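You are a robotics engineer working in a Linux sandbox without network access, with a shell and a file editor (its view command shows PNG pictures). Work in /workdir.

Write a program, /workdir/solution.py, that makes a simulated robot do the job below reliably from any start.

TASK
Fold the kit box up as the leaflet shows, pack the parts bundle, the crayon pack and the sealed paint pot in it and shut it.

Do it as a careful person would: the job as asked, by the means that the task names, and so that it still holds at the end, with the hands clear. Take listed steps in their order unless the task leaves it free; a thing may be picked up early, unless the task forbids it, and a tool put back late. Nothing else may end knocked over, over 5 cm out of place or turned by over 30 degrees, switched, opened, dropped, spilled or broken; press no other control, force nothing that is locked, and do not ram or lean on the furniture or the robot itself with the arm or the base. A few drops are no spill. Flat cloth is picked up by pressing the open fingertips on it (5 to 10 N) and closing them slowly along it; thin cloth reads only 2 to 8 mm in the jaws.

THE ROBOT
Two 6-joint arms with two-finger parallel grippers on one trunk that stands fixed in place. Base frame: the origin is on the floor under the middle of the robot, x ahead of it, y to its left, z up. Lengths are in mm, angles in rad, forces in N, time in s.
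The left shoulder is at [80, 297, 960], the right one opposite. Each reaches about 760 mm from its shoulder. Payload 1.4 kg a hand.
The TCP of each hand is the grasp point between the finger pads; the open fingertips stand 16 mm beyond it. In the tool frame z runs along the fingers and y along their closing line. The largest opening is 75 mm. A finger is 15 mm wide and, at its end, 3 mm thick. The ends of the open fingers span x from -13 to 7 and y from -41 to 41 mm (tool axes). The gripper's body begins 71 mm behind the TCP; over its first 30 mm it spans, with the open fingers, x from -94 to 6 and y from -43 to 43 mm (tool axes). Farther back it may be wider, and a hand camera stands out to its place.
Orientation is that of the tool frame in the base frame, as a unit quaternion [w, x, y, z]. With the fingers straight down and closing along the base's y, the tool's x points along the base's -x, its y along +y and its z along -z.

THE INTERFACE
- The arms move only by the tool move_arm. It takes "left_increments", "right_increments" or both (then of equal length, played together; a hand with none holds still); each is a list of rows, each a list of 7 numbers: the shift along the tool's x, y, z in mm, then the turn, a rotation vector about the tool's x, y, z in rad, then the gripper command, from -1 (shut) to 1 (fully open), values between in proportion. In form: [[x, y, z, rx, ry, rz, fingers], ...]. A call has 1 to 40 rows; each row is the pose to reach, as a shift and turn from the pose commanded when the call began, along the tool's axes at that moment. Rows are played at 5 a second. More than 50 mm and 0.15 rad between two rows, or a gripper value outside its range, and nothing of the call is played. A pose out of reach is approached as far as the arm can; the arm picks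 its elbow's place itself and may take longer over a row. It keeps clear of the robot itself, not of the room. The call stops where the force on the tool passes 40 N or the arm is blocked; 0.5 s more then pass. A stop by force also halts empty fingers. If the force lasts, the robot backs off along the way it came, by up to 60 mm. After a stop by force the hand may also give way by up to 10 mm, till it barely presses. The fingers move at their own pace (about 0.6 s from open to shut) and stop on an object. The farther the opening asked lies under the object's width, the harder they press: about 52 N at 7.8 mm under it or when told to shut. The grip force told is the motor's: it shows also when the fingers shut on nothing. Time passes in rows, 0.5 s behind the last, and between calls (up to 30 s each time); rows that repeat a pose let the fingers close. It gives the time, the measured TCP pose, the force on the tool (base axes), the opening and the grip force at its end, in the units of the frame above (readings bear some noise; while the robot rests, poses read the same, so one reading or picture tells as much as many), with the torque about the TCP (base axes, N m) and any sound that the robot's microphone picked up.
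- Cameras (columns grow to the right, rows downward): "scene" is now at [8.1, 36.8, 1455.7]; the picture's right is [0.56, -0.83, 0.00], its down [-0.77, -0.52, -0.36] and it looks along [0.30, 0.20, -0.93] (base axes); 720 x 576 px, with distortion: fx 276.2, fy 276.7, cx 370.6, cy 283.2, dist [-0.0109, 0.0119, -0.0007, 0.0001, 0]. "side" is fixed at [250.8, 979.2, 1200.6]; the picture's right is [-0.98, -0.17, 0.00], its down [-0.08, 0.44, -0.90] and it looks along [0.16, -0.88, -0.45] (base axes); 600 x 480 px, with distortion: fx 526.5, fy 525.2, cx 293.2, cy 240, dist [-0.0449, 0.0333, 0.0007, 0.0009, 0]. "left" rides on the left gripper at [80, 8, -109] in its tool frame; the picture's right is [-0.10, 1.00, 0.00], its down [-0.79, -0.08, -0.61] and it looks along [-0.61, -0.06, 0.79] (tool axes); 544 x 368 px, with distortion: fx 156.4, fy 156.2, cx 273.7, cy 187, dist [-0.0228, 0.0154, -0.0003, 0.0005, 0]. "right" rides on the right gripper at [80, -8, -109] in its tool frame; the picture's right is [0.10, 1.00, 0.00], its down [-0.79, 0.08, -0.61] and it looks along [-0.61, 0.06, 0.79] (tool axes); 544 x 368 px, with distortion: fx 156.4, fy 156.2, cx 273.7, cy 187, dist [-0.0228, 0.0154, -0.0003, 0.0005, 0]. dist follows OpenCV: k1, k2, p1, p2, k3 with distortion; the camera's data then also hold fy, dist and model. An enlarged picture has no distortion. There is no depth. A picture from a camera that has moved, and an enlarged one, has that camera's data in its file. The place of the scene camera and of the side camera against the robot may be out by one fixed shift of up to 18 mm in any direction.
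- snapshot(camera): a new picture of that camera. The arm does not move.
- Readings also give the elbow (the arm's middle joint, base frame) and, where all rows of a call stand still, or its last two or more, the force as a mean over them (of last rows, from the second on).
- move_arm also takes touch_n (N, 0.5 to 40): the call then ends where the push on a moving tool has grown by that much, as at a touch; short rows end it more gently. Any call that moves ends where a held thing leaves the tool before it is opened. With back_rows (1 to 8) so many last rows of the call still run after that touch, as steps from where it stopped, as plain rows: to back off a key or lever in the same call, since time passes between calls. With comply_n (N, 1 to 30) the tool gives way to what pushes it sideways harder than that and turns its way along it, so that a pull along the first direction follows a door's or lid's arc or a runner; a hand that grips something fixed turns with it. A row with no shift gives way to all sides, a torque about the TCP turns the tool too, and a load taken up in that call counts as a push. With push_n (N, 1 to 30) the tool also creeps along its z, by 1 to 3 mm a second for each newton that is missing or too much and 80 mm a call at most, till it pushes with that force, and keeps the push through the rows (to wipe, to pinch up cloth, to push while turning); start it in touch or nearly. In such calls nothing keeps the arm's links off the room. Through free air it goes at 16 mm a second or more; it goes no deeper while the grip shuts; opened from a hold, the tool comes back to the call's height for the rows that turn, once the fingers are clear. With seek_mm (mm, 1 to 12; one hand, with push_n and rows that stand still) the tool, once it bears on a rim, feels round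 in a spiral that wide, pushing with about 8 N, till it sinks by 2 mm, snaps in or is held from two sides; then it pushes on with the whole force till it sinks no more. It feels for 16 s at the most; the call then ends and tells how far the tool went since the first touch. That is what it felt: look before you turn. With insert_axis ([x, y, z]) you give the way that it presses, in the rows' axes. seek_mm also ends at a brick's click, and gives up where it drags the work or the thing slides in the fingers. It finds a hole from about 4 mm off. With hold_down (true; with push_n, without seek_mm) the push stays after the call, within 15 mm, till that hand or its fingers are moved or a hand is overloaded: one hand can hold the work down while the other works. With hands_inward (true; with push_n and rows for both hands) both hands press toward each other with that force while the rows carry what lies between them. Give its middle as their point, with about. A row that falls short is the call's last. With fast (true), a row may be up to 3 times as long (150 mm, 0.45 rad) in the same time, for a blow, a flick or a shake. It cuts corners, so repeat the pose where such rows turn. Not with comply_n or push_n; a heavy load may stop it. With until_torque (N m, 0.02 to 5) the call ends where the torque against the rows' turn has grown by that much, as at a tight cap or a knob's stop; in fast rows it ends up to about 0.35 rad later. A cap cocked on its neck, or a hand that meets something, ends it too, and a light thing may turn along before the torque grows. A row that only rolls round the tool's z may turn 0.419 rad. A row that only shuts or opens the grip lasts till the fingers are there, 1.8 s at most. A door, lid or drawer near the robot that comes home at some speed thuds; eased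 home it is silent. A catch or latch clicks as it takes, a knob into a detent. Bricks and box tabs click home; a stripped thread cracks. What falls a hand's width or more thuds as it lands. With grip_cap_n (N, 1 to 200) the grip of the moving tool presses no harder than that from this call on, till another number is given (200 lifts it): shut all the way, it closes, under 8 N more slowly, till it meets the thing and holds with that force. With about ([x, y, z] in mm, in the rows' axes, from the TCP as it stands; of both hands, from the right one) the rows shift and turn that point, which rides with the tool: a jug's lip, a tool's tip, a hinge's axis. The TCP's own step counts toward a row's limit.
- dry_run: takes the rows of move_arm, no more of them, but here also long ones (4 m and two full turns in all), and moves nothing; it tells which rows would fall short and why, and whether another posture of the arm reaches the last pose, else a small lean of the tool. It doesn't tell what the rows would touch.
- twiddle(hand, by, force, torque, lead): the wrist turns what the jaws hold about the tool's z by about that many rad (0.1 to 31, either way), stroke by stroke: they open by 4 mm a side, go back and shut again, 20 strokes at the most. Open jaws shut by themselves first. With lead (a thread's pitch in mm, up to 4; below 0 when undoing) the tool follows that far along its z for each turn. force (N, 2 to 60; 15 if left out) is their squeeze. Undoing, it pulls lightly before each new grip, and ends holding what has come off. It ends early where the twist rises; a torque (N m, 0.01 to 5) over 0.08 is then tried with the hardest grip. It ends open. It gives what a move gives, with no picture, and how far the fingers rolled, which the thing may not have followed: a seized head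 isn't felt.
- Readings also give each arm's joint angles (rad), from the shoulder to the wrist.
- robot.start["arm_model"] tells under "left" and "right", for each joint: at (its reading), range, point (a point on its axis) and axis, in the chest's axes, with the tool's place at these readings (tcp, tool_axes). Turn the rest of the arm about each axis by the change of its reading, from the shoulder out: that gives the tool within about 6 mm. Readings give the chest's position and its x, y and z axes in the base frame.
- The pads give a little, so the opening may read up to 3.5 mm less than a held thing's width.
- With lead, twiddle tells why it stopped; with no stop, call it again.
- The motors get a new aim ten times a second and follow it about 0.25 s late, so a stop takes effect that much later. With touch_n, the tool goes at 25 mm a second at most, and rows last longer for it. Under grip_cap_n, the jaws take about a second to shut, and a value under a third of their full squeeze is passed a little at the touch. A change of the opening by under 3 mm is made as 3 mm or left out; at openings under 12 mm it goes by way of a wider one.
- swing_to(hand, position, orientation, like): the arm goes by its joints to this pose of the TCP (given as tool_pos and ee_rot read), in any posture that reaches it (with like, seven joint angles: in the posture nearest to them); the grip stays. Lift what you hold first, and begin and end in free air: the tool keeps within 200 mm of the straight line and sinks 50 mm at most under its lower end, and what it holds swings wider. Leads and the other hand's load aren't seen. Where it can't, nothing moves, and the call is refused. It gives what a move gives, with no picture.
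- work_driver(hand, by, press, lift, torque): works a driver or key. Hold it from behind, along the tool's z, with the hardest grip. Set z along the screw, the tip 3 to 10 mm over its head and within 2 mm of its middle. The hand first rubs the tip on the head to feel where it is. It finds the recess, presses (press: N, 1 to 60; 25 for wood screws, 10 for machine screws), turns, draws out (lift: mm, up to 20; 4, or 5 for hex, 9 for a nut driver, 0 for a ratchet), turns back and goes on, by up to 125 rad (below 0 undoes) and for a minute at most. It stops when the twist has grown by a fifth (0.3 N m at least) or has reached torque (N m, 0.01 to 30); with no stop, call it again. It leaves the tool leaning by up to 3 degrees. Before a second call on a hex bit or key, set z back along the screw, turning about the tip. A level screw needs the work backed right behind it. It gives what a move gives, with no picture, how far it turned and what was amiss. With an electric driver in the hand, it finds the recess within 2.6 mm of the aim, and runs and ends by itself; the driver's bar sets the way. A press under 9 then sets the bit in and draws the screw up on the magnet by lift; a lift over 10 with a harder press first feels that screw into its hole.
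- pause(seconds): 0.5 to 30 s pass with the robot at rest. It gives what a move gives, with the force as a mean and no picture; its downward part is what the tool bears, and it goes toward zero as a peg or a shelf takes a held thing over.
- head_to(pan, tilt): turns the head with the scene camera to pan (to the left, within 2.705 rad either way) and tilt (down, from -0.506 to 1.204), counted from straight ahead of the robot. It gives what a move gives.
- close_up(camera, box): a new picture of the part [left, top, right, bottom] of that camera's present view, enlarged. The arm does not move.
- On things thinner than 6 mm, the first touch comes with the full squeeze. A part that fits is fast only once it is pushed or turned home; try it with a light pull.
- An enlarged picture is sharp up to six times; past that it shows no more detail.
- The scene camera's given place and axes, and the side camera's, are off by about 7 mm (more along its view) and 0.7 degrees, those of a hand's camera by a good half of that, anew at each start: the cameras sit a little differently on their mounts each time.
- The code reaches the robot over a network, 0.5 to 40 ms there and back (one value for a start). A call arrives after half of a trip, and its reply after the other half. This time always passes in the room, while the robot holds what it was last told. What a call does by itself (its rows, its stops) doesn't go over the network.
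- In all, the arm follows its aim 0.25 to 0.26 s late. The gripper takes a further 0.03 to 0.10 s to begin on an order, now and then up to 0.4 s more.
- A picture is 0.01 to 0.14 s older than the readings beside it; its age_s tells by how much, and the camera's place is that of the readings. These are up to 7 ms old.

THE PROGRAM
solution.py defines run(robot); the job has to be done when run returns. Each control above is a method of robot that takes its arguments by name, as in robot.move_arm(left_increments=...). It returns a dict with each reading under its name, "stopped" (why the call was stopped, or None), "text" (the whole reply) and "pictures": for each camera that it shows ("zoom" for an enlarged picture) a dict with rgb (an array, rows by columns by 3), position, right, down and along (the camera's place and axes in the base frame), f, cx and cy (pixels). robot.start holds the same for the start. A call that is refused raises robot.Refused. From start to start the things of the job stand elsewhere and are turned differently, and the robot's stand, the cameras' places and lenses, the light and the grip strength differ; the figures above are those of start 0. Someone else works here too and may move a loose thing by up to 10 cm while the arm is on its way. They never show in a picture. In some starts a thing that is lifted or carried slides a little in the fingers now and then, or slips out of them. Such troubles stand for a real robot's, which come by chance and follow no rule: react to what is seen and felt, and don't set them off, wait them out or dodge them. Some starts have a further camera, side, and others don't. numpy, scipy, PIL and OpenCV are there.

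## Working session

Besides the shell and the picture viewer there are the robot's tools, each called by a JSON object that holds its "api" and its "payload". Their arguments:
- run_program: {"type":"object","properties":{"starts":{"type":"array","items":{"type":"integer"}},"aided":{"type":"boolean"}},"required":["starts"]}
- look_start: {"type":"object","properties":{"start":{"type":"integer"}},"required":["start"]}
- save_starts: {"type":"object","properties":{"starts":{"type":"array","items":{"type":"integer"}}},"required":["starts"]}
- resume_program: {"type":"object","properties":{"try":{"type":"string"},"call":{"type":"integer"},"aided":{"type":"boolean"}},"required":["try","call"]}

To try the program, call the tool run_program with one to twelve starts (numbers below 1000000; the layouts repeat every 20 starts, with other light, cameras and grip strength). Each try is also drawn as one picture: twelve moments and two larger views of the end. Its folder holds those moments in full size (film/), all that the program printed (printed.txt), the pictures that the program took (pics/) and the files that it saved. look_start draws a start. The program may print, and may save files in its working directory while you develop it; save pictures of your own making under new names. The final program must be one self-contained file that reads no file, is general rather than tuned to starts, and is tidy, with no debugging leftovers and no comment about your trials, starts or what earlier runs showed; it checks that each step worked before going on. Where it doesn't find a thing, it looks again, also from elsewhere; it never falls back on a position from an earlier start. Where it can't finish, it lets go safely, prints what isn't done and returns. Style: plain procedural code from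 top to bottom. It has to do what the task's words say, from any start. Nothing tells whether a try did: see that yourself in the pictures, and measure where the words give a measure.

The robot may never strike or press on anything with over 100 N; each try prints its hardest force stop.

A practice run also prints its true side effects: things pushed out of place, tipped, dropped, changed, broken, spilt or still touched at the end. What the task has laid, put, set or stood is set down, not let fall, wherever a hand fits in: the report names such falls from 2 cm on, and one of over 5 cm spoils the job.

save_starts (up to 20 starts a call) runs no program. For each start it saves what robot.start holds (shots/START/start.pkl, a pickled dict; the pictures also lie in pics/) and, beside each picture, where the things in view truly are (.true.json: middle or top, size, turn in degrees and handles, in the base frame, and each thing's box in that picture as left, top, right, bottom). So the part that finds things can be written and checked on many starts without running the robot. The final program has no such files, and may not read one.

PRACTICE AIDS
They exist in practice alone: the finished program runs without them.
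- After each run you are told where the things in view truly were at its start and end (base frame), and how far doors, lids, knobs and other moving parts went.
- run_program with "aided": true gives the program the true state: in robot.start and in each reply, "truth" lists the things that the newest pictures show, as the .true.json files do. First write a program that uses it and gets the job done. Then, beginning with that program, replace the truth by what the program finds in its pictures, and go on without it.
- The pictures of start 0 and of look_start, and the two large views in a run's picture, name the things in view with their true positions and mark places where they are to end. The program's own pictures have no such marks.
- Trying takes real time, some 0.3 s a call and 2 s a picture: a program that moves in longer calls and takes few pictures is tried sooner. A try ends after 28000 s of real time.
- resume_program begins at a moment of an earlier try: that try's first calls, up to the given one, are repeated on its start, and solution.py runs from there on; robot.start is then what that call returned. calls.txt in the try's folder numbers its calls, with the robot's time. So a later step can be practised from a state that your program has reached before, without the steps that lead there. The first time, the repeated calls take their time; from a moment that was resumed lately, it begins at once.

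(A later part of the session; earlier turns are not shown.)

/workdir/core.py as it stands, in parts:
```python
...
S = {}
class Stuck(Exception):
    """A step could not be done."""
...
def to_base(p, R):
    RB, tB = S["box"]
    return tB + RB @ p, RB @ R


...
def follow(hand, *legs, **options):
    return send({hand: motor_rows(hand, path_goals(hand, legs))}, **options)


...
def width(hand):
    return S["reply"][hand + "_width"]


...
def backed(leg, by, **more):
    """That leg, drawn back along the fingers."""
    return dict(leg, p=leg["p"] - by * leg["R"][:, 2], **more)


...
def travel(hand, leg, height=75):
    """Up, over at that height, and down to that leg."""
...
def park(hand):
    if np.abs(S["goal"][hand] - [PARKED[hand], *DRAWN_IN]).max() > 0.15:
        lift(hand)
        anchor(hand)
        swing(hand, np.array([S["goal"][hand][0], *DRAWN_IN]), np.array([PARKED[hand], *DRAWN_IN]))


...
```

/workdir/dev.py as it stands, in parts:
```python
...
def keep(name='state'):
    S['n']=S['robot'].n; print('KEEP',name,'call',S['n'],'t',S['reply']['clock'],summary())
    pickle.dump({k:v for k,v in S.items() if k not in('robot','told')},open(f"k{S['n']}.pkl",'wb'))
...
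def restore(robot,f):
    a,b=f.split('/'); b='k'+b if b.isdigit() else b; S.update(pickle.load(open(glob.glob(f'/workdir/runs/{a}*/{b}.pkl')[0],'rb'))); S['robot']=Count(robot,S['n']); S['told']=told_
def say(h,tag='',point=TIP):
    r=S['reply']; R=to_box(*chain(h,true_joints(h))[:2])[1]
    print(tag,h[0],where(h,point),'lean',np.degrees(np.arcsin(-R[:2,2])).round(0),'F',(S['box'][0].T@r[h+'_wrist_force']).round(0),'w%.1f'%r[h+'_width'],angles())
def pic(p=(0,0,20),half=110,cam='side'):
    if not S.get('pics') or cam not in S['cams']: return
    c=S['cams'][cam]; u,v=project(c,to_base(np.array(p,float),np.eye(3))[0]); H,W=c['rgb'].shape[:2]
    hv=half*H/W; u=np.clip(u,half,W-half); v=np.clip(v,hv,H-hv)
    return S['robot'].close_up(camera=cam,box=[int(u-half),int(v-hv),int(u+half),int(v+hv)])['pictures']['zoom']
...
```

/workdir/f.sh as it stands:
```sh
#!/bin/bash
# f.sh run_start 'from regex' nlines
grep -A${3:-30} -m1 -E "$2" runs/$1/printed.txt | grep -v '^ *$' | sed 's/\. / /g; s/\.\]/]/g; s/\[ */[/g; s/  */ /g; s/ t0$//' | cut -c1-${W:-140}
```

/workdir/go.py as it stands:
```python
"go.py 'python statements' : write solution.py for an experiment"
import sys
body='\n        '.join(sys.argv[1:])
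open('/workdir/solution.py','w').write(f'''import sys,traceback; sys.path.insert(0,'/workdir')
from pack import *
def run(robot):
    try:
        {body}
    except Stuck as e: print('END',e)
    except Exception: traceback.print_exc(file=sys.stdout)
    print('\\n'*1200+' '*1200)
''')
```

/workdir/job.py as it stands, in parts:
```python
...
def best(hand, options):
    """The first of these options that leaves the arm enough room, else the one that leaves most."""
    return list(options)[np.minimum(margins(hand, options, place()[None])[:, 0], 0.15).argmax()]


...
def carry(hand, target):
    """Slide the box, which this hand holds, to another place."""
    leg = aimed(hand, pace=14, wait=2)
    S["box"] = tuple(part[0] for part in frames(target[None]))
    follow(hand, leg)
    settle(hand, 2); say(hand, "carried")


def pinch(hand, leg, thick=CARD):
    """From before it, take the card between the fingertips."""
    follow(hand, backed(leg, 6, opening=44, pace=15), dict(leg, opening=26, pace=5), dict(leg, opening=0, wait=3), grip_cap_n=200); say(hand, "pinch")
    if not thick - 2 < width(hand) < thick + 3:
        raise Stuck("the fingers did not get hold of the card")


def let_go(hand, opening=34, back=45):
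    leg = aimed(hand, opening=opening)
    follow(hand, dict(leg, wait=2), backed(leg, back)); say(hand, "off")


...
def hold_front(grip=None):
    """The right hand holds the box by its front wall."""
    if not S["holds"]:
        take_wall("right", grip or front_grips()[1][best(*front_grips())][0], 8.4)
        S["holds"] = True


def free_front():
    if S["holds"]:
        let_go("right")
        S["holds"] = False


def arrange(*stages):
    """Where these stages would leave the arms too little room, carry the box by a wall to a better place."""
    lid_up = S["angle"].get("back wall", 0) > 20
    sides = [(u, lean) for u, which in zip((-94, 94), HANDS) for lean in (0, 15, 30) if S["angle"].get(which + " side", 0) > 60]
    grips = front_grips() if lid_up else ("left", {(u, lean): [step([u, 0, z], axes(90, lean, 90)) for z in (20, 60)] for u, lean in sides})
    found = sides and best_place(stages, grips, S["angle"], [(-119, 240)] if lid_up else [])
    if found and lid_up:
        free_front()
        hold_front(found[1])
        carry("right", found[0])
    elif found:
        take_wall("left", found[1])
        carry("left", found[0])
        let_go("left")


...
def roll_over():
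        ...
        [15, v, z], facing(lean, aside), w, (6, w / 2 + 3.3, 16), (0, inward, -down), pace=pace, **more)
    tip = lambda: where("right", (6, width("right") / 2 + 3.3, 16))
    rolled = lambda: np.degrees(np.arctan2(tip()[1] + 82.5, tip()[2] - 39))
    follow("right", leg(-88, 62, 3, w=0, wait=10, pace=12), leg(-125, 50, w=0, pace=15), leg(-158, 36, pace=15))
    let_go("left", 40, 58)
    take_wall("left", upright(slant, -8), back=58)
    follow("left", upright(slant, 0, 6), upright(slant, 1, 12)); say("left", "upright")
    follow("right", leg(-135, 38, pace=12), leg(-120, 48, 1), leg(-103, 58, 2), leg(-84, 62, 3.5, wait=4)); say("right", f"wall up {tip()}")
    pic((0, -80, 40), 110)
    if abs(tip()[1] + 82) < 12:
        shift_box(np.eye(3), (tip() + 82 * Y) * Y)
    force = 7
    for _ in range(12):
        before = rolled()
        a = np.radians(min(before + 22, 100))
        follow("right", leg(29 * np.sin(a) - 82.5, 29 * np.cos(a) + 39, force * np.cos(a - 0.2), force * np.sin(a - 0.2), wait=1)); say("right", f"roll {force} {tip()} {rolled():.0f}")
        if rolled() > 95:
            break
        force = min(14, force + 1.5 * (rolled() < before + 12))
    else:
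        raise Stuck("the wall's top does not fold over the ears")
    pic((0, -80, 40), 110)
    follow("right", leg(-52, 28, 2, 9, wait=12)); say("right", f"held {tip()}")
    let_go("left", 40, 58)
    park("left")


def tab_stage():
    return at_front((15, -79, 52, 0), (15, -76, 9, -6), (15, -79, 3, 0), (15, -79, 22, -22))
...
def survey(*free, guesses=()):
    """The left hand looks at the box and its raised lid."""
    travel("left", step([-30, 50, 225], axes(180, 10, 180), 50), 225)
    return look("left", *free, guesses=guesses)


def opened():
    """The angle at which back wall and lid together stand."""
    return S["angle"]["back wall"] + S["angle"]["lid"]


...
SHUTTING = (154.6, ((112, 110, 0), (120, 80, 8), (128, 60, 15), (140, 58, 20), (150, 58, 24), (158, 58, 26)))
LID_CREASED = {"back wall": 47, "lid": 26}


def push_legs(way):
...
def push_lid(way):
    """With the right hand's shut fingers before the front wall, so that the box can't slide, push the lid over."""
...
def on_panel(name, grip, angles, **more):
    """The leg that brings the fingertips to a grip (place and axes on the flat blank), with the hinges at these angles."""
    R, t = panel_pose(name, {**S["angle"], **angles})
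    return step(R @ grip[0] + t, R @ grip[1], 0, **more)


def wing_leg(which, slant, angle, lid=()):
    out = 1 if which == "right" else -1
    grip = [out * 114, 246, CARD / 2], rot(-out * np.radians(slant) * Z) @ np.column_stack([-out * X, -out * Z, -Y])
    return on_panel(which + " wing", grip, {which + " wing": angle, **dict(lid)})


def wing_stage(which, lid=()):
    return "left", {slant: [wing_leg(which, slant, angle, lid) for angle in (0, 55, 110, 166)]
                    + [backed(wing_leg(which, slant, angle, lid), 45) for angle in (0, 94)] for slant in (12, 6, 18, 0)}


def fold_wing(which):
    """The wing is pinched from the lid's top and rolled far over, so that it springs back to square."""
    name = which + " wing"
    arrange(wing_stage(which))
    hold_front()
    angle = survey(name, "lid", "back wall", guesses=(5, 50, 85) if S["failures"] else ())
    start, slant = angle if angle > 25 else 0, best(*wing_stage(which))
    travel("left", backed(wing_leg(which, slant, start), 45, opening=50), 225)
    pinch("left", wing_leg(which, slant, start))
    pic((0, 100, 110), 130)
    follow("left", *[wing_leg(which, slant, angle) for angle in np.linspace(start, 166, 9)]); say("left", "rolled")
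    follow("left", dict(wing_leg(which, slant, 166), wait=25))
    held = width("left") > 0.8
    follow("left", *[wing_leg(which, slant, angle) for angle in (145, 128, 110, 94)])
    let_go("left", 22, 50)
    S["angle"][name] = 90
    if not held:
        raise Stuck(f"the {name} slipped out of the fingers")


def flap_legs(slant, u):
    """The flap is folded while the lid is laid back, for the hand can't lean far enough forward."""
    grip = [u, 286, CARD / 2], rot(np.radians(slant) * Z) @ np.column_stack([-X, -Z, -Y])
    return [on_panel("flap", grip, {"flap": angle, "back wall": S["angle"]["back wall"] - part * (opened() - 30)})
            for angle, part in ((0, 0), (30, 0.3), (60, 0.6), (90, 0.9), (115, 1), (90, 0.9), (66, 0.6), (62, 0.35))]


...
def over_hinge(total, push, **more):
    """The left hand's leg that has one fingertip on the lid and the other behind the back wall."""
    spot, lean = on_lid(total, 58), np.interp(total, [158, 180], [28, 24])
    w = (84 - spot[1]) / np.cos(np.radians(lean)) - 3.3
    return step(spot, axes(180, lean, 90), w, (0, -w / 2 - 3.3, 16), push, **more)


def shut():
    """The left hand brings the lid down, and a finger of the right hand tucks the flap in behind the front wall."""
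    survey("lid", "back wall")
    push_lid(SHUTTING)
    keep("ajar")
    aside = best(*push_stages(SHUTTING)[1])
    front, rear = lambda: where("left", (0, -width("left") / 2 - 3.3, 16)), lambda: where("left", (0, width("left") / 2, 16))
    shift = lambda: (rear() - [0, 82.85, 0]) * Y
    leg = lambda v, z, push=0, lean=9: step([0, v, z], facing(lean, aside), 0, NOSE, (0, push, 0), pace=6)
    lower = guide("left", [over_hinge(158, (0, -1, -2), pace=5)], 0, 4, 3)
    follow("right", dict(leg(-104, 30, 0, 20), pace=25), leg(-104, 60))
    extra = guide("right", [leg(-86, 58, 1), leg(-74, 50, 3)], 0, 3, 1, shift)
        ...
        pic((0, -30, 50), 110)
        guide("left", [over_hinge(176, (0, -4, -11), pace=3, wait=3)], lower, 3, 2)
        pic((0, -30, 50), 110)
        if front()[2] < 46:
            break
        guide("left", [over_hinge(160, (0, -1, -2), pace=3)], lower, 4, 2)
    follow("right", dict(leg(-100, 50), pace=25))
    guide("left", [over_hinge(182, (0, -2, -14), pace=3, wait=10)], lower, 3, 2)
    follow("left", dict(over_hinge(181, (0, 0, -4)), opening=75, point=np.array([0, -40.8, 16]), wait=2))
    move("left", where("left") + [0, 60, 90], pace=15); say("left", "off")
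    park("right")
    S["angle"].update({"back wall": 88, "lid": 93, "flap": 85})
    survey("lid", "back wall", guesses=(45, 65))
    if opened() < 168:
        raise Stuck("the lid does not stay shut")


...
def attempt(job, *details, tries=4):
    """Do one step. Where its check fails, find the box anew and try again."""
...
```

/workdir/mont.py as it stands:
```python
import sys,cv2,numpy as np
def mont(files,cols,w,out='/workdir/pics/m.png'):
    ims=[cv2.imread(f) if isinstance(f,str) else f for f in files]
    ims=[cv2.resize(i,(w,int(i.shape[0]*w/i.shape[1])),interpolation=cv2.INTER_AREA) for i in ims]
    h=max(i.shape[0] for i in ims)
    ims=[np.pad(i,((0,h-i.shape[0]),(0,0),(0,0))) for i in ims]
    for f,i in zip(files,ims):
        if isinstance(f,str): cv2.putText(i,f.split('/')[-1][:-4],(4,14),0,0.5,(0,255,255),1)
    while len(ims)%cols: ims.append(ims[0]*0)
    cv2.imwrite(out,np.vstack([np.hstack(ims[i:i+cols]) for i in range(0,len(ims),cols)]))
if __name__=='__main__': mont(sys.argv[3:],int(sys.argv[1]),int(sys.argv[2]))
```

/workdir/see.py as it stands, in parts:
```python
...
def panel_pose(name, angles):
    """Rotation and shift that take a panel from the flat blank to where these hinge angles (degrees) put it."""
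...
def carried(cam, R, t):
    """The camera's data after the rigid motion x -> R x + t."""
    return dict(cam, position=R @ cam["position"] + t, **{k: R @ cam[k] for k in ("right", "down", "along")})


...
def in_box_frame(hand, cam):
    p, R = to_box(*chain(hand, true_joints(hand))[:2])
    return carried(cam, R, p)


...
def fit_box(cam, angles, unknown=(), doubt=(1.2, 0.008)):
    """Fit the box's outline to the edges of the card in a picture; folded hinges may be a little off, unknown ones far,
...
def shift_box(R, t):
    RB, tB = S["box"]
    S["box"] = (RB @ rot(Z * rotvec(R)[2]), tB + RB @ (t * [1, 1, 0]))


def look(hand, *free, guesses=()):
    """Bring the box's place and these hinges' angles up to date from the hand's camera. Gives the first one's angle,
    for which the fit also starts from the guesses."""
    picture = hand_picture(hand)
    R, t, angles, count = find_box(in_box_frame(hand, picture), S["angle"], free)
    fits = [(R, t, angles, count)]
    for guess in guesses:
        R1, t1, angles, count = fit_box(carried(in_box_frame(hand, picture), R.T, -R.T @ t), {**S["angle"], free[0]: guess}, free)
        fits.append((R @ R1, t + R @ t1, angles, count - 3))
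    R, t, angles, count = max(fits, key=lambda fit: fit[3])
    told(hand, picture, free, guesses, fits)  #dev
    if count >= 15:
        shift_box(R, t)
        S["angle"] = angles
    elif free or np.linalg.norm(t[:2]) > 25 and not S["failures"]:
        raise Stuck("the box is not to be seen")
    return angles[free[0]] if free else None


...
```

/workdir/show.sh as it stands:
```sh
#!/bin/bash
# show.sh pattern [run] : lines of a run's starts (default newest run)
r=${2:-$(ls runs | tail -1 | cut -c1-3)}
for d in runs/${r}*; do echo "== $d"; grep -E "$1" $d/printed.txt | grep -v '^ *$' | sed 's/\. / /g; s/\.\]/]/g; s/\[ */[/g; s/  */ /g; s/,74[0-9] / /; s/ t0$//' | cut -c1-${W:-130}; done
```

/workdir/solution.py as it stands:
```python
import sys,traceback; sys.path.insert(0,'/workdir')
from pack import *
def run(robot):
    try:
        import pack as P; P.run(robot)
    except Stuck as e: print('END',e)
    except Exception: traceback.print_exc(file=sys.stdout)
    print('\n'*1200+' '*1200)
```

View /workdir/pics/m.png

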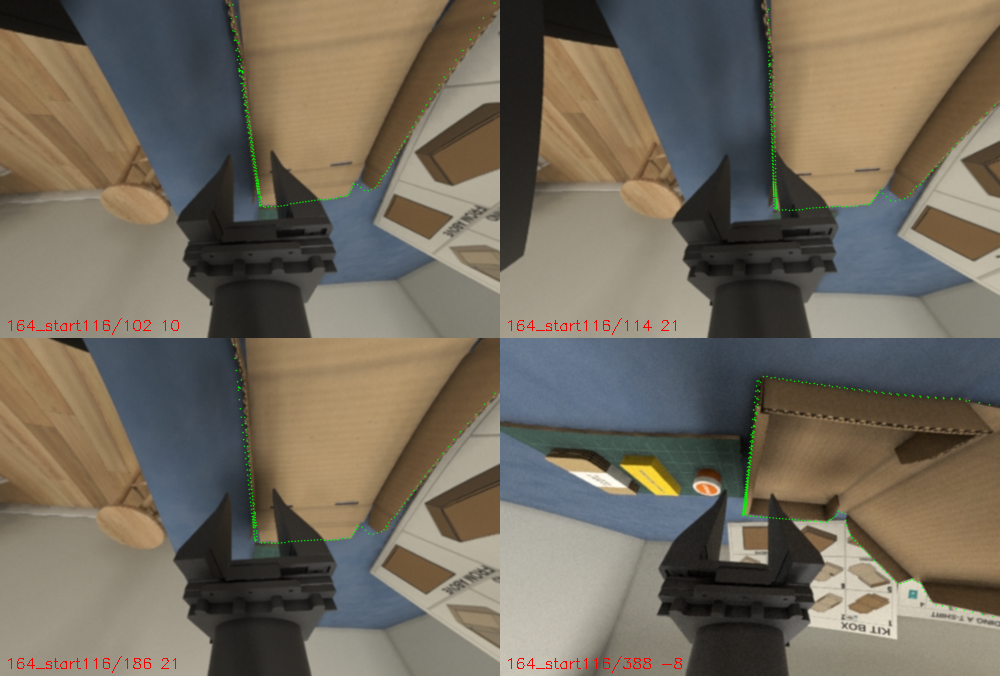

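```bash
cd /workdir; python3 - <<'E'
s=open('see.py').read()
s=s.replace('''Gives the first one's angle,
    for which the fit also starts from the guesses."""''','''Gives the first one's angle.
    The fit also starts from each guess at the first angle or angles."""''')
s=s.replace('''        R1, t1, angles, count = fit_box(carried(in_box_frame(hand, picture), R.T, -R.T @ t), {**S["angle"], free[0]: guess}, free)
''','''        guess = {**S["angle"], **dict(zip(free, np.atleast_1d(guess)))}
        R1, t1, angles, count = fit_box(carried(in_box_frame(hand, picture), R.T, -R.T @ t), guess, free)
''')
s=s.replace('''    if count >= 15:
        shift_box(R, t)
        S["angle"] = angles''','''    if count >= (5 if free and np.linalg.norm(t[:2]) < 12 else 15):
        shift_box(R, t)
        S["angle"] = angles''')
open('see.py','w').write(s)
s=open('job.py').read()
a=s.index('    force = 7\n'); b=s.index('    pic((0, -80, 40), 110)\n    follow("right", leg(-52')
s=s[:a]+'''    round_hinge = lambda a, force, **more: leg(29 * np.sin(a) - 82.5, 29 * np.cos(a) + 39, force * np.cos(a - 0.2),
                                               force * np.sin(a - 0.2), **more)
    for goal, gain in ((58, 12), (94, 4)):
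        force = 7
        for _ in range(9):
            before = rolled()
            if before < goal:
                follow("right", round_hinge(np.radians(min(before + 22, 100)), force, wait=1)); say("right", f"roll {force} {tip()} {rolled():.0f}")
                force = min(14 if goal < 90 else 9, force + 1.5 * (rolled() < before + gain))
        if rolled() < goal - 12:
            raise Stuck("the wall's top does not fold over the ears")
        if goal < 90:  # A hard push makes the ears give way: they must spring back before the top comes down on them.
            follow("right", round_hinge(np.radians(rolled()), 2.5, wait=3)); say("right", f"breather {tip()}")
'''+s[b:]
s=s.replace('''    lid_up = S["angle"].get("back wall", 0) > 20
''','''    lid_up = "back wall" in S["angle"]
''')
s=s.replace('''        free_front()
        hold_front(found[1])
        carry("right", found[0])''','''        park("left")
        free_front()
        hold_front(found[1])
        carry("right", found[0])''')
s=s.replace("for angle in (0, 55, 110, 166)]","for angle in (0, 55, 110, 172)]")
s=s.replace('''def fold_wing(which):''','''def fold_wing(which, most=173):''')
s=s.replace("np.linspace(start, 166, 9)","np.linspace(start, most, 9)").replace("dict(wing_leg(which, slant, 166), wait=25)","dict(wing_leg(which, slant, most), wait=25)")
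s=s.replace('''    survey("lid", "back wall")
    push_lid(SHUTTING)''','''    survey("lid", "back wall", guesses=AJAR if S["failures"] else ())
    if S["failures"] and opened() < 120:
        fold_wing("right", 180)
        fold_wing("left", 180)
    push_lid(SHUTTING)''')
s=s.replace('''    follow("left", dict(over_hinge(181''','''    down = front()[2] < 46
    follow("left", dict(over_hinge(181''')
s=s.replace('''    survey("lid", "back wall", guesses=(45, 65))
    if opened() < 168:''','''    survey("lid", "back wall", guesses=AJAR)
    if opened() < 168 or not down:''')
s=s.replace('''LID_CREASED = {"back wall": 47, "lid": 26}
''','''LID_CREASED = {"back wall": 47, "lid": 26}
AJAR = ((48, 52), (30, 30), (58, 70), (65, 88))
''')
open('job.py','w').write(s)
E
grep -n '"back wall"' job.py | head -20 | cut -c1-150
cat > /tmp/e1.txt <<'E'
restore(robot,'164_start116/334'); S['once']=True; S['pics']=True
attempt(fold_wing,"right"); attempt(fold_wing,"left"); keep("wings"); attempt(fold_flap); keep("flap"); attempt(shut); keep("shutting")
E
mapfile -t L < /tmp/e1.txt; python3 go.py "${L[@]}"
```

```text
90:    lid_up = "back wall" in S["angle"]
406:    S["angle"].update({"back wall": 42, "lid": 8})
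409:                       {**S["angle"], "back wall": 0, "lid": 0}, [(-132, 260), (-85, 308)])
414:    if survey("back wall", "lid", guesses=(5,)) < 22:
426:    return S["angle"]["back wall"] + S["angle"]["lid"]
432:    R, t = panel_pose("lid", {"back wall": wall, "lid": total - wall})
439:LID_CREASED = {"back wall": 47, "lid": 26}
473:    survey("lid", "back wall", guesses=(8, 45))
500:    angle = survey(name, "lid", "back wall", guesses=(5, 50, 85) if S["failures"] else ())
518:    return [on_panel("flap", grip, {"flap": angle, "back wall": S["angle"]["back wall"] - part * (opened() - 30)})
530:    survey("lid", "back wall", "left wing", "right wing")
539:    S["angle"].update({"flap": 60, "back wall": S["angle"]["back wall"] - 0.35 * (opened() - 30)})
540:    if survey("flap", "lid", "back wall", "left wing", "right wing", guesses=(10,)) < 35:
553:    survey("lid", "back wall", guesses=AJAR if S["failures"] else ())
580:    S["angle"].update({"back wall": 88, "lid": 93, "flap": 85})
581:    survey("lid", "back wall", guesses=AJAR)
```

```bash
cd /workdir; python3 - <<'E'
s=open('job.py').read()
s=s.replace('''    if S["failures"] and opened() < 120:
        fold_wing("right", 180)
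        fold_wing("left", 180)
''','''    if opened() > 172:
        return
    if S["failures"] and opened() < 120:
        fold_wing("right", 179)
        fold_wing("left", 179)
''')
open('job.py','w').write(s)
E
python3 -c "import pack"
```

```text
(no output)
```

{"api": "resume_program", "payload": {"try": "164_start116", "call": 334, "aided": true}}

```text
start 116: the program ran to its end; ended at 854 s after 90 calls; force stops 0; side effects: none; picture: runs/165_start116/film.png
truly, at the start (base frame, mm): kit box middle [311.0, 93.0, 741.0], turned 24.0 degrees; parts bundle middle [660.0, -128.0, 755.0], turned -135.0 degrees; kit box inside top [310.0, 95.0, 743.0], turned 24.0 degrees; crayon pack middle [603.0, -72.0, 755.0], turned -135.0 degrees; sealed paint pot middle [547.0, -15.0, 759.0], turned -135.0 degrees; kit box left front ear middle [250.0, -45.0, 741.0], turned to 0.0 degrees (shut 90.0, open 0.0); kit box inner wall middle [370.0, -38.0, 741.0], turned to 0.0 degrees (shut 90.0, open 0.0); kit box wall top middle [361.0, -18.0, 741.0], turned to 0.0 degrees (shut 90.0, open 0.0); kit box front wall middle [352.0, 2.0, 741.0], turned to -0.0 degrees (shut 90.0, open 0.0); kit box back wall middle [270.0, 185.0, 741.0], turned to -0.0 degrees (shut 90.0, open 0.0); kit box right back ear middle [373.0, 230.0, 741.0], turned to 0.0 degrees (shut 90.0, open 0.0); kit box right side middle [414.0, 140.0, 741.0], turned to 0.0 degrees (shut 90.0, open 0.0); kit box left side middle [208.0, 47.0, 741.0], turned to 0.0 degrees (shut 90.0, open 0.0); kit box left back ear middle [168.0, 138.0, 741.0], turned to 0.0 degrees (shut 90.0, open 0.0); kit box lid middle [231.0, 272.0, 741.0], turned to 0.0 degrees (shut 90.0, open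 0.0); kit box right front ear middle [455.0, 47.0, 741.0], turned to 0.0 degrees (shut 90.0, open 0.0)
truly, at the end (base frame, mm): kit box middle [436.0, 77.0, 741.0], turned 41.0 degrees; parts bundle middle [661.0, -132.0, 755.0], turned -136.0 degrees; kit box inside top [435.0, 78.0, 743.0], turned 41.0 degrees; crayon pack middle [606.0, -75.0, 755.0], turned -136.0 degrees; sealed paint pot middle [550.0, -17.0, 759.0], turned -136.0 degrees; kit box lid middle [431.0, 82.0, 775.0], turned to 96.2 degrees (shut 90.0, open 0.0); kit box back wall middle [382.0, 139.0, 760.0], turned to 86.2 degrees (shut 90.0, open 0.0); kit box left back ear middle [330.0, 89.0, 759.0], turned to 89.8 degrees (shut 90.0, open 0.0); kit box left lid wing middle [364.0, 22.0, 761.0], turned to 89.3 degrees (shut 90.0, open 0.0); kit box left side middle [365.0, 16.0, 760.0], turned to 91.2 degrees (shut 90.0, open 0.0); kit box wall top middle [487.0, 17.0, 779.0], turned to 88.7 degrees (shut 90.0, open 0.0); kit box right back ear middle [440.0, 184.0, 760.0], turned to 89.5 degrees (shut 90.0, open 0.0); kit box right lid wing middle [500.0, 139.0, 761.0], turned to 89.6 degrees (shut 90.0, open 0.0); kit box inner wall middle [484.0, 20.0, 761.0], turned to 90.2 degrees (shut 90.0, open 0.0); kit box lid flap middle [481.0, 24.0, 758.0], turned to 82.9 degrees (shut 90.0, open 0.0); kit box right side middle [507.0, 138.0, 760.0], turned to 90.2 degrees (shut 90.0, open 0.0)
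truly, parts that move: kit box left front ear turns from 90 (shut) to 0 (open) degrees: 0 at the start, -27.8 to 141.7 on the way, 89.5 at the end; kit box inner wall turns from 90 (shut) to 0 (open) degrees: 0 at the start, 0 to 111.4 on the way, 90.2 at the end; kit box wall top turns from 90 (shut) to 0 (open) degrees: 0 at the start, 0 to 98.8 on the way, 88.7 at the end; kit box front wall turns from 90 (shut) to 0 (open) degrees: -0 at the start, -0 to 91.3 on the way, 89.2 at the end; kit box back wall turns from 90 (shut) to 0 (open) degrees: -0 at the start, -0.5 to 91.1 on the way, 86.2 at the end; kit box right back ear turns from 90 (shut) to 0 (open) degrees: 0 at the start, -43.2 to 166.8 on the way, 89.5 at the end; kit box right side turns from 90 (shut) to 0 (open) degrees: 0 at the start, 0 to 151.9 on the way, 90.2 at the end; kit box left side turns from 90 (shut) to 0 (open) degrees: 0 at the start, 0 to 147.7 on the way, 91.2 at the end
1 RS=90 LFE=90 RFE=90 FW=89 WT=89 IW=90 LBE=90 RBE=90 BW=86 LID=96 LW=89 RW=90 FL=83 box 436,77 41
```

```bash
cd /workdir; W=130 ./show.sh '^rolled|^off|look|KEEP|FAIL|END|Error|guide|  !'
```

```text
== runs/165_start116
 look339 r [37] [-4 3] 0.0 err [5 11] 
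 look344 l [84] [4 -5] 0.5 err [8 9] RW=-1/1 LID=32/26 BW=42/91
rolled l [63.5 142.4 150.2] lean [-12 14] F [1 -3 4] w2.1 LID=31 RW=154 FL=-10 box 436,72 38
off l [86.9 125.1 204.2] lean [-1 3] F [-2 1 -3] w22.0 LID=26 RW=90 FL=-1
 look358 l [108] [4 1] -1.3 err [9 9] LW=2/0 LID=31/26 BW=39/91
rolled l [-76.9 157.2 142 ] lean [14 18] F [-5 -1 -2] w4.9 LID=20 LW=151 FL=-14 box 439,73 40 t1
off l [-86.9 141 201 ] lean [1 8] F [-1 -0 -3] w22.0 LID=26 LW=89 FL=-1 box 440,75 40 t1
KEEP wings call 368 t 771.6 LS=91 RS=90 LFE=90 RFE=90 FW=90 WT=90 IW=91 LBE=94 RBE=97 BW=91 LID=26 LW=89 RW=90 box 440,75 40
 look373 l [114] [7 2] 1.6 err [11 11] LID=27/26 BW=41/91 LW=91/89 RW=90/90
off l [19.9 180.5 188.2] lean [-30 -23] F [0 6 -2] w30.1 LID=26 FL=61
 look386 l [131, 97] [-2 -1] -0.8 err [8 10] FL=61/61 LID=27/26 BW=24/26 LW=95/89 RW=94/90
KEEP flap call 386 t 797.8 LS=91 RS=90 LFE=90 RFE=90 FW=89 WT=90 IW=91 LBE=94 RBE=97 BW=26 LID=26 LW=89 RW=90 FL=61 box 441,76 39
 look390 l [130] [0 1] 0.1 err [8 11] LID=27/26 BW=24/26
off r [-28.8 -77.4 70.1] lean [-16 0] F [-4 1 -1] w33.6 BW=25 box 441,76 39
KEEP ajar call 400 t 818.9 LS=91 RS=90 LFE=90 RFE=90 FW=89 WT=89 IW=90 LBE=94 RBE=97 BW=91 LID=60 LW=89 RW=90 FL=61 box 446,72 42
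guide [3 -2] [0 1 0] l [1.5 24.8 63.7] lean [-0 29] F [1 1 5] w60.2 LID=63 box 445,72 42
guide [2 -1] [0 1 1] l [0.8 25.9 62.2] lean [-0 29] F [1 -2 3] w60.2 
guide [-6 -2] [0 -1 -0] r [-0.9 -82.3 59.7] lean [-22 -9] F [7 -2 0] w0.0 
guide [0 -7] [0 -1 -1] r [-0.2 -76.8 57.2] lean [-22 -8] F [5 -3 0] w0.0 FL=75
guide [-3 -6] [0 -1 -2] r [-1.4 -62.7 53.1] lean [-22 -9] F [8 -7 1] w0.0 FL=101 box 445,72 41
guide [-2 -2] [0 -1 -3] r [-4.1 -61.1 49.1] lean [-21 -9] F [-8 -4 -1] w0.0 BW=89 LID=66 box 442,73 41
guide [-1 -5] [0 -1 -2] l [0.6 24.9 48.4] lean [0 25] F [0 7 14] w63.0 BW=91 LID=76 FL=100 box 442,74 40
guide [-4 10] [0 1 1] l [0.9 28 33.9] lean [-1 23] F [-1 4 10] w63.0 RBE=95 BW=88 LID=95 FL=85 box 440,76 40
guide [-6 6] [0 1 1] l [0.1 29.5 32.1] lean [-0 22] F [-1 3 15] w63.3 box 440,75 40
guide [-6 5] [0 1 2] l [0.3 29.2 32.5] lean [-0 22] F [-2 5 14] w63.3 
off l [-0.3 125.7 107.7] lean [1 23] F [4 -4 -3] w74.9 LBE=90 RBE=90 BW=86 LID=96 FL=83 box 436,77 41
 look424 l [129, 85, 63, 88, 68] [-3 5] 1.2 err [8 12] LID=92/96 BW=87/86
KEEP shutting call 424 t 853.7 LS=91 RS=90 LFE=90 RFE=90 FW=89 WT=89 IW=90 LBE=90 RBE=90 BW=86 LID=96 LW=89 RW=90 FL=83 box 436,77
```

```bash
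cd /workdir; ls runs | tail -3; grep -n "most" job.py | head; ls runs/165_start116/pics | tr '\n' ' '; ./f.sh 165_start116 'look344' 12
```

```text
164_start116
164_start117
165_start116
11:    """The first of these options that leaves the arm enough room, else the one that leaves most."""
16:    """Where the box leaves most room for these stages, keeps clear of all else with its hinges at these angles and has these
176:def overbend(hinge, inward, side, most):
180:    follow("left", rim(100), rim(120, push=2), rim(132, push=4, pace=15), rim(most, push=6, pace=15, wait=25)); say("left", "bent")
495:def fold_wing(which, most=173):
505:    follow("left", *[wing_leg(which, slant, angle) for angle in np.linspace(start, most, 9)]); say("left", "rolled")
506:    follow("left", dict(wing_leg(which, slant, most), wait=25))
535:    follow("left", *legs[1:4], dict(legs[4], wait=10)); say("left", f"most {way}")
380_left.json 380_left.png 385_right.json 385_right.png 391_left.json 391_left.png 396_zoom.json 396_zoom.png 405_left.json 405_left.png 412_zoom.json 412_zoom.png 421_left.json 421_left.png 428_zoom.json 428_zoom.png 435_left.json 435_left.png 439_left.json 439_left.png 449_zoom.json 449_zoom.png 457_zoom.json 457_zoom.png 460_zoom.json 460_zoom.png 474_left.json 474_left.png  look344 l [84] [4 -5] 0.5 err [8 9] RW=-1/1 LID=32/26 BW=42/91
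pinch l [114.9 143.9 148.8] lean [12 15] F [2 1 2] w1.8 box 435,70,741 40
rolled l [63.5 142.4 150.2] lean [-12 14] F [1 -3 4] w2.1 LID=31 RW=154 FL=-10 box 436,72,741 38
off l [86.9 125.1 204.2] lean [-1 3] F [-2 1 -3] w22.0 LID=26 RW=90 FL=-1
 place [435 81 40] 0.29 -> [440 120 40] [35 17 27 82]
 look358 l [108] [4 1] -1.3 err [9 9] LW=2/0 LID=31/26 BW=39/91
pinch l [-112.7 152.4 143.7] lean [-12 20] F [-1 -1 2] w2.1 box 436,73,741 38
rolled l [-76.9 157.2 142 ] lean [14 18] F [-5 -1 -2] w4.9 LID=20 LW=151 FL=-14 box 439,73,744 40 t1
off l [-86.9 141 201 ] lean [1 8] F [-1 -0 -3] w22.0 LID=26 LW=89 FL=-1 box 440,75,744 40 t1
KEEP wings call 368 t 771.6 LS=91 RS=90 LFE=90 RFE=90 FW=90 WT=90 IW=91 LBE=94 RBE=97 BW=91 LID=26 LW=89 RW=90 box 440,75 40
 place [437 85 39] 0.21 -> [440 120 40] [27 20 27 82]
 look373 l [114] [7 2] 1.6 err [11 11] LID=27/26 BW=41/91 LW=91/89 RW=90/90
pinch l [41.9 171.9 180.7] lean [-30 19] F [-1 -1 3] w2.1 
```

```bash
cd /workdir; python3 mont.py 2 450 runs/165_start116/pics/396_zoom.png runs/165_start116/pics/412_zoom.png runs/165_start116/pics/391_left.png runs/165_start116/pics/405_left.png; grep -hE "^(pinch|rolled) l \[-?(11|10|6|7)[0-9.]* *1[34]" runs/164_start117/printed.txt runs/159_start11[12]/printed.txt | sed 's/\. / /g; s/\.\]/]/g; s/\[ */[/g; s/  */ /g' | cut -c1-100; grep -hE "look.* [LR]W=[-0-9]*/[01] " runs/164_start117/printed.txt runs/159_start11[12]/printed.txt | sed 's/\. / /g; s/\.\]/]/g; s/\[ */[/g; s/  */ /g'; grep "  cal" runs/164_start116/printed.txt | sed 's/  */ /g'
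```

```text
pinch l [114.2 144.7 148.3] lean [12 16] F [-1 1 1] w1.8 RW=0
pinch l [-114 144.4 149.3] lean [-12 17] F [-1 2 2] w1.8 
rolled l [-66.2 139.9 150.4] lean [11 14] F [1 -5 -0] w2.0 LID=25 LW=159 FL=-17 box 451,80,742 42 t0
pinch l [112.2 146.3 146.8] lean [12 16] F [-0 2 2] w2.0 LID=27 box 447,174,741 50 t0
pinch l [-114.4 149.9 147.7] lean [-12 19] F [-2 0 2] w1.8 box 445,175,741 50 t0
rolled l [-67.7 147.1 147.6] lean [12 15] F [2 -6 0] w2.0 LW=158 FL=-17 box 442,175,742 51 t0
pinch l [114.1 142 149.5] lean [12 15] F [1 1 2] w1.8 RW=1 box 452,156,742 53 t0
pinch l [-112.6 145.3 147.7] lean [-12 16] F [-2 1 2] w2.0 box 454,156,742 53 t0
rolled l [-70.5 143 148.6] lean [12 13] F [-2 -2 0] w2.3 LID=25 LW=158 FL=-16
 look292 l [121] [6 -2] 0.0 err [-1 5] RW=-1/1 LID=30/27 BW=44/48
 look305 l [105] [1 0] -0.3 err [-1 5] LW=4/0 LID=27/26 BW=46/47
 look347 l [111, 114, 97, 97] [1 -7] -0.2 err [1 3] RW=-7/0 LID=28/27 BW=44/46
 look360 l [114] [-1 3] 0.1 err [1 3] LW=3/0 LID=25/24 BW=46/46
 look367 l [101, 95, 92, 90] [7 -4] 0.2 err [1 -7] RW=-22/1 LID=32/27 BW=42/48
 look380 l [103] [1 -1] -0.4 err [1 -6] LW=3/0 LID=30/27 BW=43/48
 cal r 88 [-2.5 -3.1 2. ] 0.2 [ 78.2 -4.7 -109.1]
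 cal r 104 [-0.3 -0.2 -0.7] 0.5 [ 78.2 -4.7 -109.1]
 cal r 57 [-1.1 1.8 1. ] 1.6 [ 78.2 -4.7 -109.1]
 cal l 63 [-11.3 -13.3 -0.2] 1.5 [ 78.1 8.1 -111.1]
 cal l 118 [-0.1 0.2 1.7] 1.5 [ 78.1 8.1 -111.1]
 cal l 65 [ 0.1 0.9 -1.6] 1.6 [ 78.1 8.1 -111.1]
 cal l 66 [ 2.6 -2.7 2.3] 1.8 [ 78.1 8.1 -111.1]
```

View /workdir/pics/m.png

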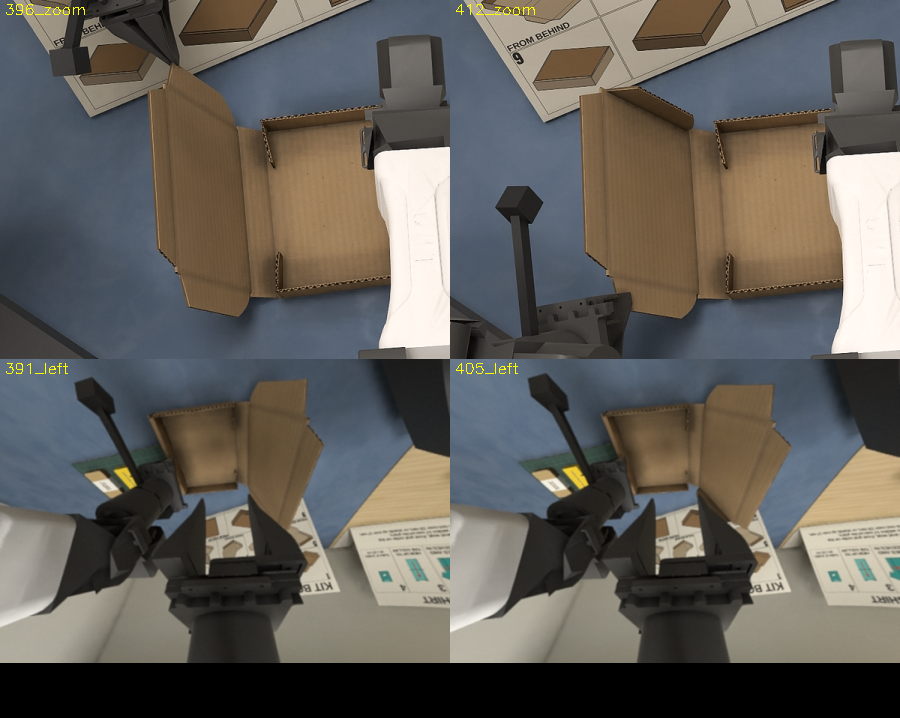

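```bash
cd /workdir; python3 - <<'E'
s=open('job.py').read()
a=s.index('def wing_leg'); b=s.index('def flap_legs')
s=s[:a]+'''def wing_leg(which, slant, angle, radius=24.6, **more):
    out = 1 if which == "right" else -1
    grip = [out * (89.4 + radius), 246, CARD / 2], rot(-out * np.radians(slant) * Z) @ np.column_stack([-out * X, -out * Z, -Y])
    return dict(on_panel(which + " wing", grip, {which + " wing": angle}), **more)


def wing_stage(which):
    return "left", {slant: [wing_leg(which, slant, angle) for angle in (0, 55, 110, 172)]
                    + [backed(wing_leg(which, slant, angle), 45) for angle in (0, 94)] for slant in (12, 6, 18, 0)}


def fold_wing(which, radii=(24.6, 26)):
    """The wing is pinched from the lid's top and rolled far over, with a new grip each time, so that it springs back to square."""
    name = which + " wing"
    arrange(wing_stage(which))
    hold_front()
    angle = survey(name, "lid", "back wall", guesses=(5, 50, 85) if S["failures"] else ())
    start, slant = angle if angle > 25 else 0, best(*wing_stage(which))
    travel("left", backed(wing_leg(which, slant, start), 45, opening=50), 225)
    pinch("left", wing_leg(which, slant, start, radii[0]))
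    for radius in radii:
        leg = lambda angle, **more: wing_leg(which, slant, angle, radius, **more)
        follow("left", leg(start, wait=2), *map(leg, np.linspace(start, 173, 9)), leg(173, wait=15)); say("left", "rolled")
        held, start = width("left") > 0.8, 92
        follow("left", *map(leg, (145, 128, 110, start)), leg(start, opening=22, wait=2))
        S["angle"][name] = 90
        if not held:
            raise Stuck(f"the {name} slipped out of the fingers")
        if radius != radii[-1]:
            follow("left", wing_leg(which, slant, start, radii[-1], opening=22, wait=2))
    let_go("left", 22, 50)


'''+s[b:]
s=s.replace('''        fold_wing("right", 179)
        fold_wing("left", 179)
''','''        fold_wing("right", (29, 23))
        fold_wing("left", (29, 23))
''')
open('job.py','w').write(s)
E
grep -n "wing_stage\|wing_leg" *.py | grep -v "_v[0-9]" | grep -v "^job.py" | cut -c1-120
cat > /tmp/e1.txt <<'E'
restore(robot,'164_start116/334'); S['once']=True
attempt(fold_wing,"right"); attempt(fold_wing,"left"); keep("wings")
E
mapfile -t L < /tmp/e1.txt; python3 go.py "${L[@]}"
```

```text
(no output)
```

{"api": "resume_program", "payload": {"try": "164_start116", "call": 334, "aided": true}}

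```text
start 116: the program ran to its end; ended at 742 s after 20 calls; force stops 0; side effects: kit box front is still touched; kit box inner is still touched; picture: runs/166_start116/film.png
truly, at the start (base frame, mm): kit box middle [311.0, 93.0, 741.0], turned 24.0 degrees; parts bundle middle [660.0, -128.0, 755.0], turned -135.0 degrees; kit box inside top [310.0, 95.0, 743.0], turned 24.0 degrees; crayon pack middle [603.0, -72.0, 755.0], turned -135.0 degrees; sealed paint pot middle [547.0, -15.0, 759.0], turned -135.0 degrees; kit box left front ear middle [250.0, -45.0, 741.0], turned to 0.0 degrees (shut 90.0, open 0.0); kit box inner wall middle [370.0, -38.0, 741.0], turned to 0.0 degrees (shut 90.0, open 0.0); kit box wall top middle [361.0, -18.0, 741.0], turned to 0.0 degrees (shut 90.0, open 0.0); kit box front wall middle [352.0, 2.0, 741.0], turned to -0.0 degrees (shut 90.0, open 0.0); kit box back wall middle [270.0, 185.0, 741.0], turned to -0.0 degrees (shut 90.0, open 0.0); kit box right back ear middle [373.0, 230.0, 741.0], turned to 0.0 degrees (shut 90.0, open 0.0); kit box right side middle [414.0, 140.0, 741.0], turned to 0.0 degrees (shut 90.0, open 0.0); kit box left side middle [208.0, 47.0, 741.0], turned to 0.0 degrees (shut 90.0, open 0.0); kit box left back ear middle [168.0, 138.0, 741.0], turned to 0.0 degrees (shut 90.0, open 0.0); kit box lid middle [231.0, 272.0, 741.0], turned to 0.0 degrees (shut 90.0, open 0.0); kit box right front ear middle [455.0, 47.0, 741.0], turned to 0.0 degrees (shut 90.0, open 0.0)
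truly, at the end (base frame, mm): kit box middle [436.0, 73.0, 741.0], turned 38.0 degrees; parts bundle middle [661.0, -131.0, 755.0], turned -136.0 degrees; kit box inside top [435.0, 75.0, 743.0], turned 38.0 degrees; crayon pack middle [605.0, -74.0, 755.0], turned -136.0 degrees; sealed paint pot middle [550.0, -16.0, 759.0], turned -136.0 degrees; kit box wall top middle [484.0, 12.0, 779.0], turned to 89.7 degrees (shut 90.0, open 0.0); kit box inner wall middle [482.0, 14.0, 760.0], turned to 91.0 degrees (shut 90.0, open 0.0); kit box front wall middle [486.0, 9.0, 760.0], turned to 89.3 degrees (shut 90.0, open 0.0); kit box left front ear middle [429.0, -32.0, 759.0], turned to 89.5 degrees (shut 90.0, open 0.0); kit box right lid wing middle [431.0, 224.0, 847.0], turned to 88.0 degrees (shut 90.0, open 0.0); kit box lid flap middle [335.0, 202.0, 925.0], turned to -1.3 degrees (shut 90.0, open 0.0); kit box lid middle [353.0, 178.0, 840.0], turned to 26.6 degrees (shut 90.0, open 0.0); kit box left side middle [362.0, 15.0, 760.0], turned to 91.3 degrees (shut 90.0, open 0.0); kit box right side middle [509.0, 131.0, 760.0], turned to 90.3 degrees (shut 90.0, open 0.0); goods board middle [606.0, -74.0, 743.0], turned -136.0 degrees; kit box right back ear middle [446.0, 178.0, 760.0], turned to 96.6 degrees (shut 90.0, open 0.0)
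truly, parts that move: kit box left front ear turns from 90 (shut) to 0 (open) degrees: 0 at the start, 0 to 89.5 on the way, 89.5 at the end; kit box inner wall turns from 90 (shut) to 0 (open) degrees: 0 at the start, 0 to 91 on the way, 91 at the end; kit box wall top turns from 90 (shut) to 0 (open) degrees: 0 at the start, 0 to 90 on the way, 89.7 at the end; kit box front wall turns from 90 (shut) to 0 (open) degrees: -0 at the start, -0 to 89.3 on the way, 89.3 at the end; kit box back wall turns from 90 (shut) to 0 (open) degrees: -0 at the start, -0 to 47.8 on the way, 47.8 at the end; kit box right back ear turns from 90 (shut) to 0 (open) degrees: 0 at the start, 0 to 96.7 on the way, 96.6 at the end; kit box right side turns from 90 (shut) to 0 (open) degrees: 0 at the start, 0 to 90.3 on the way, 90.3 at the end; kit box left side turns from 90 (shut) to 0 (open) degrees: 0 at the start, 0 to 91.4 on the way, 91.3 at the end
IW=91 LBE=95 RBE=97 BW=48 LID=27 RW=88 box 436,73 38
END the right wing slipped out of the fingers
```

```bash
cd /workdir; W=130 ./show.sh '^rolled|^off|^pinch|look|KEEP|FAIL|END|Error|guide|  !'
```

```text
== runs/166_start116
 look339 r [27] [-4 2] -0.0 err [5 11] 
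pinch r [-1.9 -77.9 26.2] lean [-16 -0] F [-4 -1 1] w8.8 IW=91 box 435,69 40
 look344 l [85] [5 -5] 0.9 err [9 10] RW=3/1 LID=32/27 BW=43/91
pinch l [114.4 142.2 148.8] lean [12 15] F [2 1 2] w1.8 box 435,70 40
rolled l [65.7 141.6 150.3] lean [-12 13] F [1 -3 1] w2.1 LID=30 RW=153 FL=-8 box 437,74 37
rolled l [64.2 138.9 150.1] lean [-12 14] F [1 -3 0] w0.0 LID=27 RW=88 FL=-1 box 436,73 38
FAIL fold_wing ('right',) the right wing slipped out of the fingers
KEEP fail call 354 t 742.4 LS=91 RS=90 LFE=90 RFE=90 FW=89 WT=90 IW=91 LBE=95 RBE=97 BW=48 LID=27 RW=88 box 436,73 38
END the right wing slipped out of the fingers
```

```bash
cd /workdir; python3 - <<'E'
s=open('job.py').read()
a=s.index('def wing_stage'); b=s.index('def flap_legs')
s=s[:a]+'''def wing_stage(which):
    return "left", {slant: [wing_leg(which, slant, angle) for angle in (0, 55, 110, 172)]
                    + [backed(wing_leg(which, slant, angle), 45) for angle in (0, 94)] for slant in (12, 6, 18, 0)}


def fold_wing(which, radius=24.6):
    """The wing is pinched from the lid's top and rolled far over, so that it springs back to square."""
    name = which + " wing"
    arrange(wing_stage(which))
    hold_front()
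    angle = survey(name, "lid", "back wall", guesses=(5, 50, 85) if S["failures"] else ())
    start, slant = angle if angle > 25 else 0, best(*wing_stage(which))
    leg = lambda angle, **more: wing_leg(which, slant, angle, radius, **more)
    travel("left", backed(leg(S.get("peek", 80)), 45, opening=50), 225)
    before = to_base(leg(start)["p"], np.eye(3))[0]
    look("left", "lid", "back wall"); print("  near", panel_pose("lid", S["angle"])[0].T @ S["box"][0].T @ (to_base(leg(start)["p"], np.eye(3))[0] - before))  #dev
    follow("left", backed(leg((start + 80) / 2), 45), backed(leg(start), 45, wait=1))
    pinch("left", leg(start))
    pic((0, 100, 110), 130)
    follow("left", *map(leg, np.linspace(start, 171, 9))); say("left", "rolled")
    follow("left", leg(171, wait=25))
    held = width("left") > 0.8
    follow("left", *map(leg, (145, 128, 110, 94)))
    let_go("left", 22, 50)
    S["angle"][name] = 90
    if not held:
        raise Stuck(f"the {name} slipped out of the fingers")


'''+s[b:]
s=s.replace('''        fold_wing("right", (29, 23))
        fold_wing("left", (29, 23))
''','''        fold_wing("right", 23)
        fold_wing("left", 23)
''')
open('job.py','w').write(s)
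E
```

```text
(no output)
```

{"api": "resume_program", "payload": {"try": "164_start116", "call": 334, "aided": true}}

```text
start 116: the program ran to its end; ended at 771 s after 35 calls; force stops 0; side effects: kit box front is still touched; kit box inner is still touched; picture: runs/167_start116/film.png
truly, at the start (base frame, mm): kit box middle [311.0, 93.0, 741.0], turned 24.0 degrees; parts bundle middle [660.0, -128.0, 755.0], turned -135.0 degrees; kit box inside top [310.0, 95.0, 743.0], turned 24.0 degrees; crayon pack middle [603.0, -72.0, 755.0], turned -135.0 degrees; sealed paint pot middle [547.0, -15.0, 759.0], turned -135.0 degrees; kit box left front ear middle [250.0, -45.0, 741.0], turned to 0.0 degrees (shut 90.0, open 0.0); kit box inner wall middle [370.0, -38.0, 741.0], turned to 0.0 degrees (shut 90.0, open 0.0); kit box wall top middle [361.0, -18.0, 741.0], turned to 0.0 degrees (shut 90.0, open 0.0); kit box front wall middle [352.0, 2.0, 741.0], turned to -0.0 degrees (shut 90.0, open 0.0); kit box back wall middle [270.0, 185.0, 741.0], turned to -0.0 degrees (shut 90.0, open 0.0); kit box right back ear middle [373.0, 230.0, 741.0], turned to 0.0 degrees (shut 90.0, open 0.0); kit box right side middle [414.0, 140.0, 741.0], turned to 0.0 degrees (shut 90.0, open 0.0); kit box left side middle [208.0, 47.0, 741.0], turned to 0.0 degrees (shut 90.0, open 0.0); kit box left back ear middle [168.0, 138.0, 741.0], turned to 0.0 degrees (shut 90.0, open 0.0); kit box lid middle [231.0, 272.0, 741.0], turned to 0.0 degrees (shut 90.0, open 0.0); kit box right front ear middle [455.0, 47.0, 741.0], turned to 0.0 degrees (shut 90.0, open 0.0)
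truly, at the end (base frame, mm): kit box middle [436.0, 73.0, 742.0], turned 39.0 degrees; parts bundle middle [661.0, -131.0, 755.0], turned -136.0 degrees; kit box inside top [435.0, 75.0, 743.0], turned 39.0 degrees; crayon pack middle [605.0, -73.0, 755.0], turned -136.0 degrees; sealed paint pot middle [549.0, -16.0, 759.0], turned -135.0 degrees; kit box wall top middle [486.0, 12.0, 779.0], turned to 89.7 degrees (shut 90.0, open 0.0); kit box inner wall middle [484.0, 15.0, 761.0], turned to 91.0 degrees (shut 90.0, open 0.0); kit box front wall middle [488.0, 10.0, 760.0], turned to 89.3 degrees (shut 90.0, open 0.0); kit box left front ear middle [431.0, -32.0, 760.0], turned to 89.5 degrees (shut 90.0, open 0.0); kit box lid flap middle [334.0, 200.0, 926.0], turned to -5.6 degrees (shut 90.0, open 0.0); kit box left lid wing middle [292.0, 111.0, 848.0], turned to 92.0 degrees (shut 90.0, open 0.0); kit box left side middle [364.0, 14.0, 761.0], turned to 91.3 degrees (shut 90.0, open 0.0); kit box right side middle [509.0, 133.0, 760.0], turned to 90.3 degrees (shut 90.0, open 0.0); kit box lid middle [353.0, 176.0, 841.0], turned to 23.7 degrees (shut 90.0, open 0.0); goods board middle [605.0, -74.0, 743.0], turned -136.0 degrees; kit box left back ear middle [332.0, 87.0, 760.0], turned to 94.5 degrees (shut 90.0, open 0.0)
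truly, parts that move: kit box left front ear turns from 90 (shut) to 0 (open) degrees: 0 at the start, 0 to 89.5 on the way, 89.5 at the end; kit box inner wall turns from 90 (shut) to 0 (open) degrees: 0 at the start, 0 to 91 on the way, 91 at the end; kit box wall top turns from 90 (shut) to 0 (open) degrees: 0 at the start, 0 to 90 on the way, 89.7 at the end; kit box front wall turns from 90 (shut) to 0 (open) degrees: -0 at the start, -0 to 89.7 on the way, 89.3 at the end; kit box back wall turns from 90 (shut) to 0 (open) degrees: -0 at the start, -0 to -0 on the way, -0 at the end; kit box right back ear turns from 90 (shut) to 0 (open) degrees: 0 at the start, 0 to 96.7 on the way, 96.6 at the end; kit box right side turns from 90 (shut) to 0 (open) degrees: 0 at the start, 0 to 90.3 on the way, 90.3 at the end; kit box left side turns from 90 (shut) to 0 (open) degrees: 0 at the start, 0 to 91.4 on the way, 91.3 at the end
1 RS=90 LFE=90 RFE=90 FW=89 WT=90 IW=91 LBE=94 RBE=97 BW=91 LID=24 LW=92 RW=92 FL=-6 box 436,73 39
```

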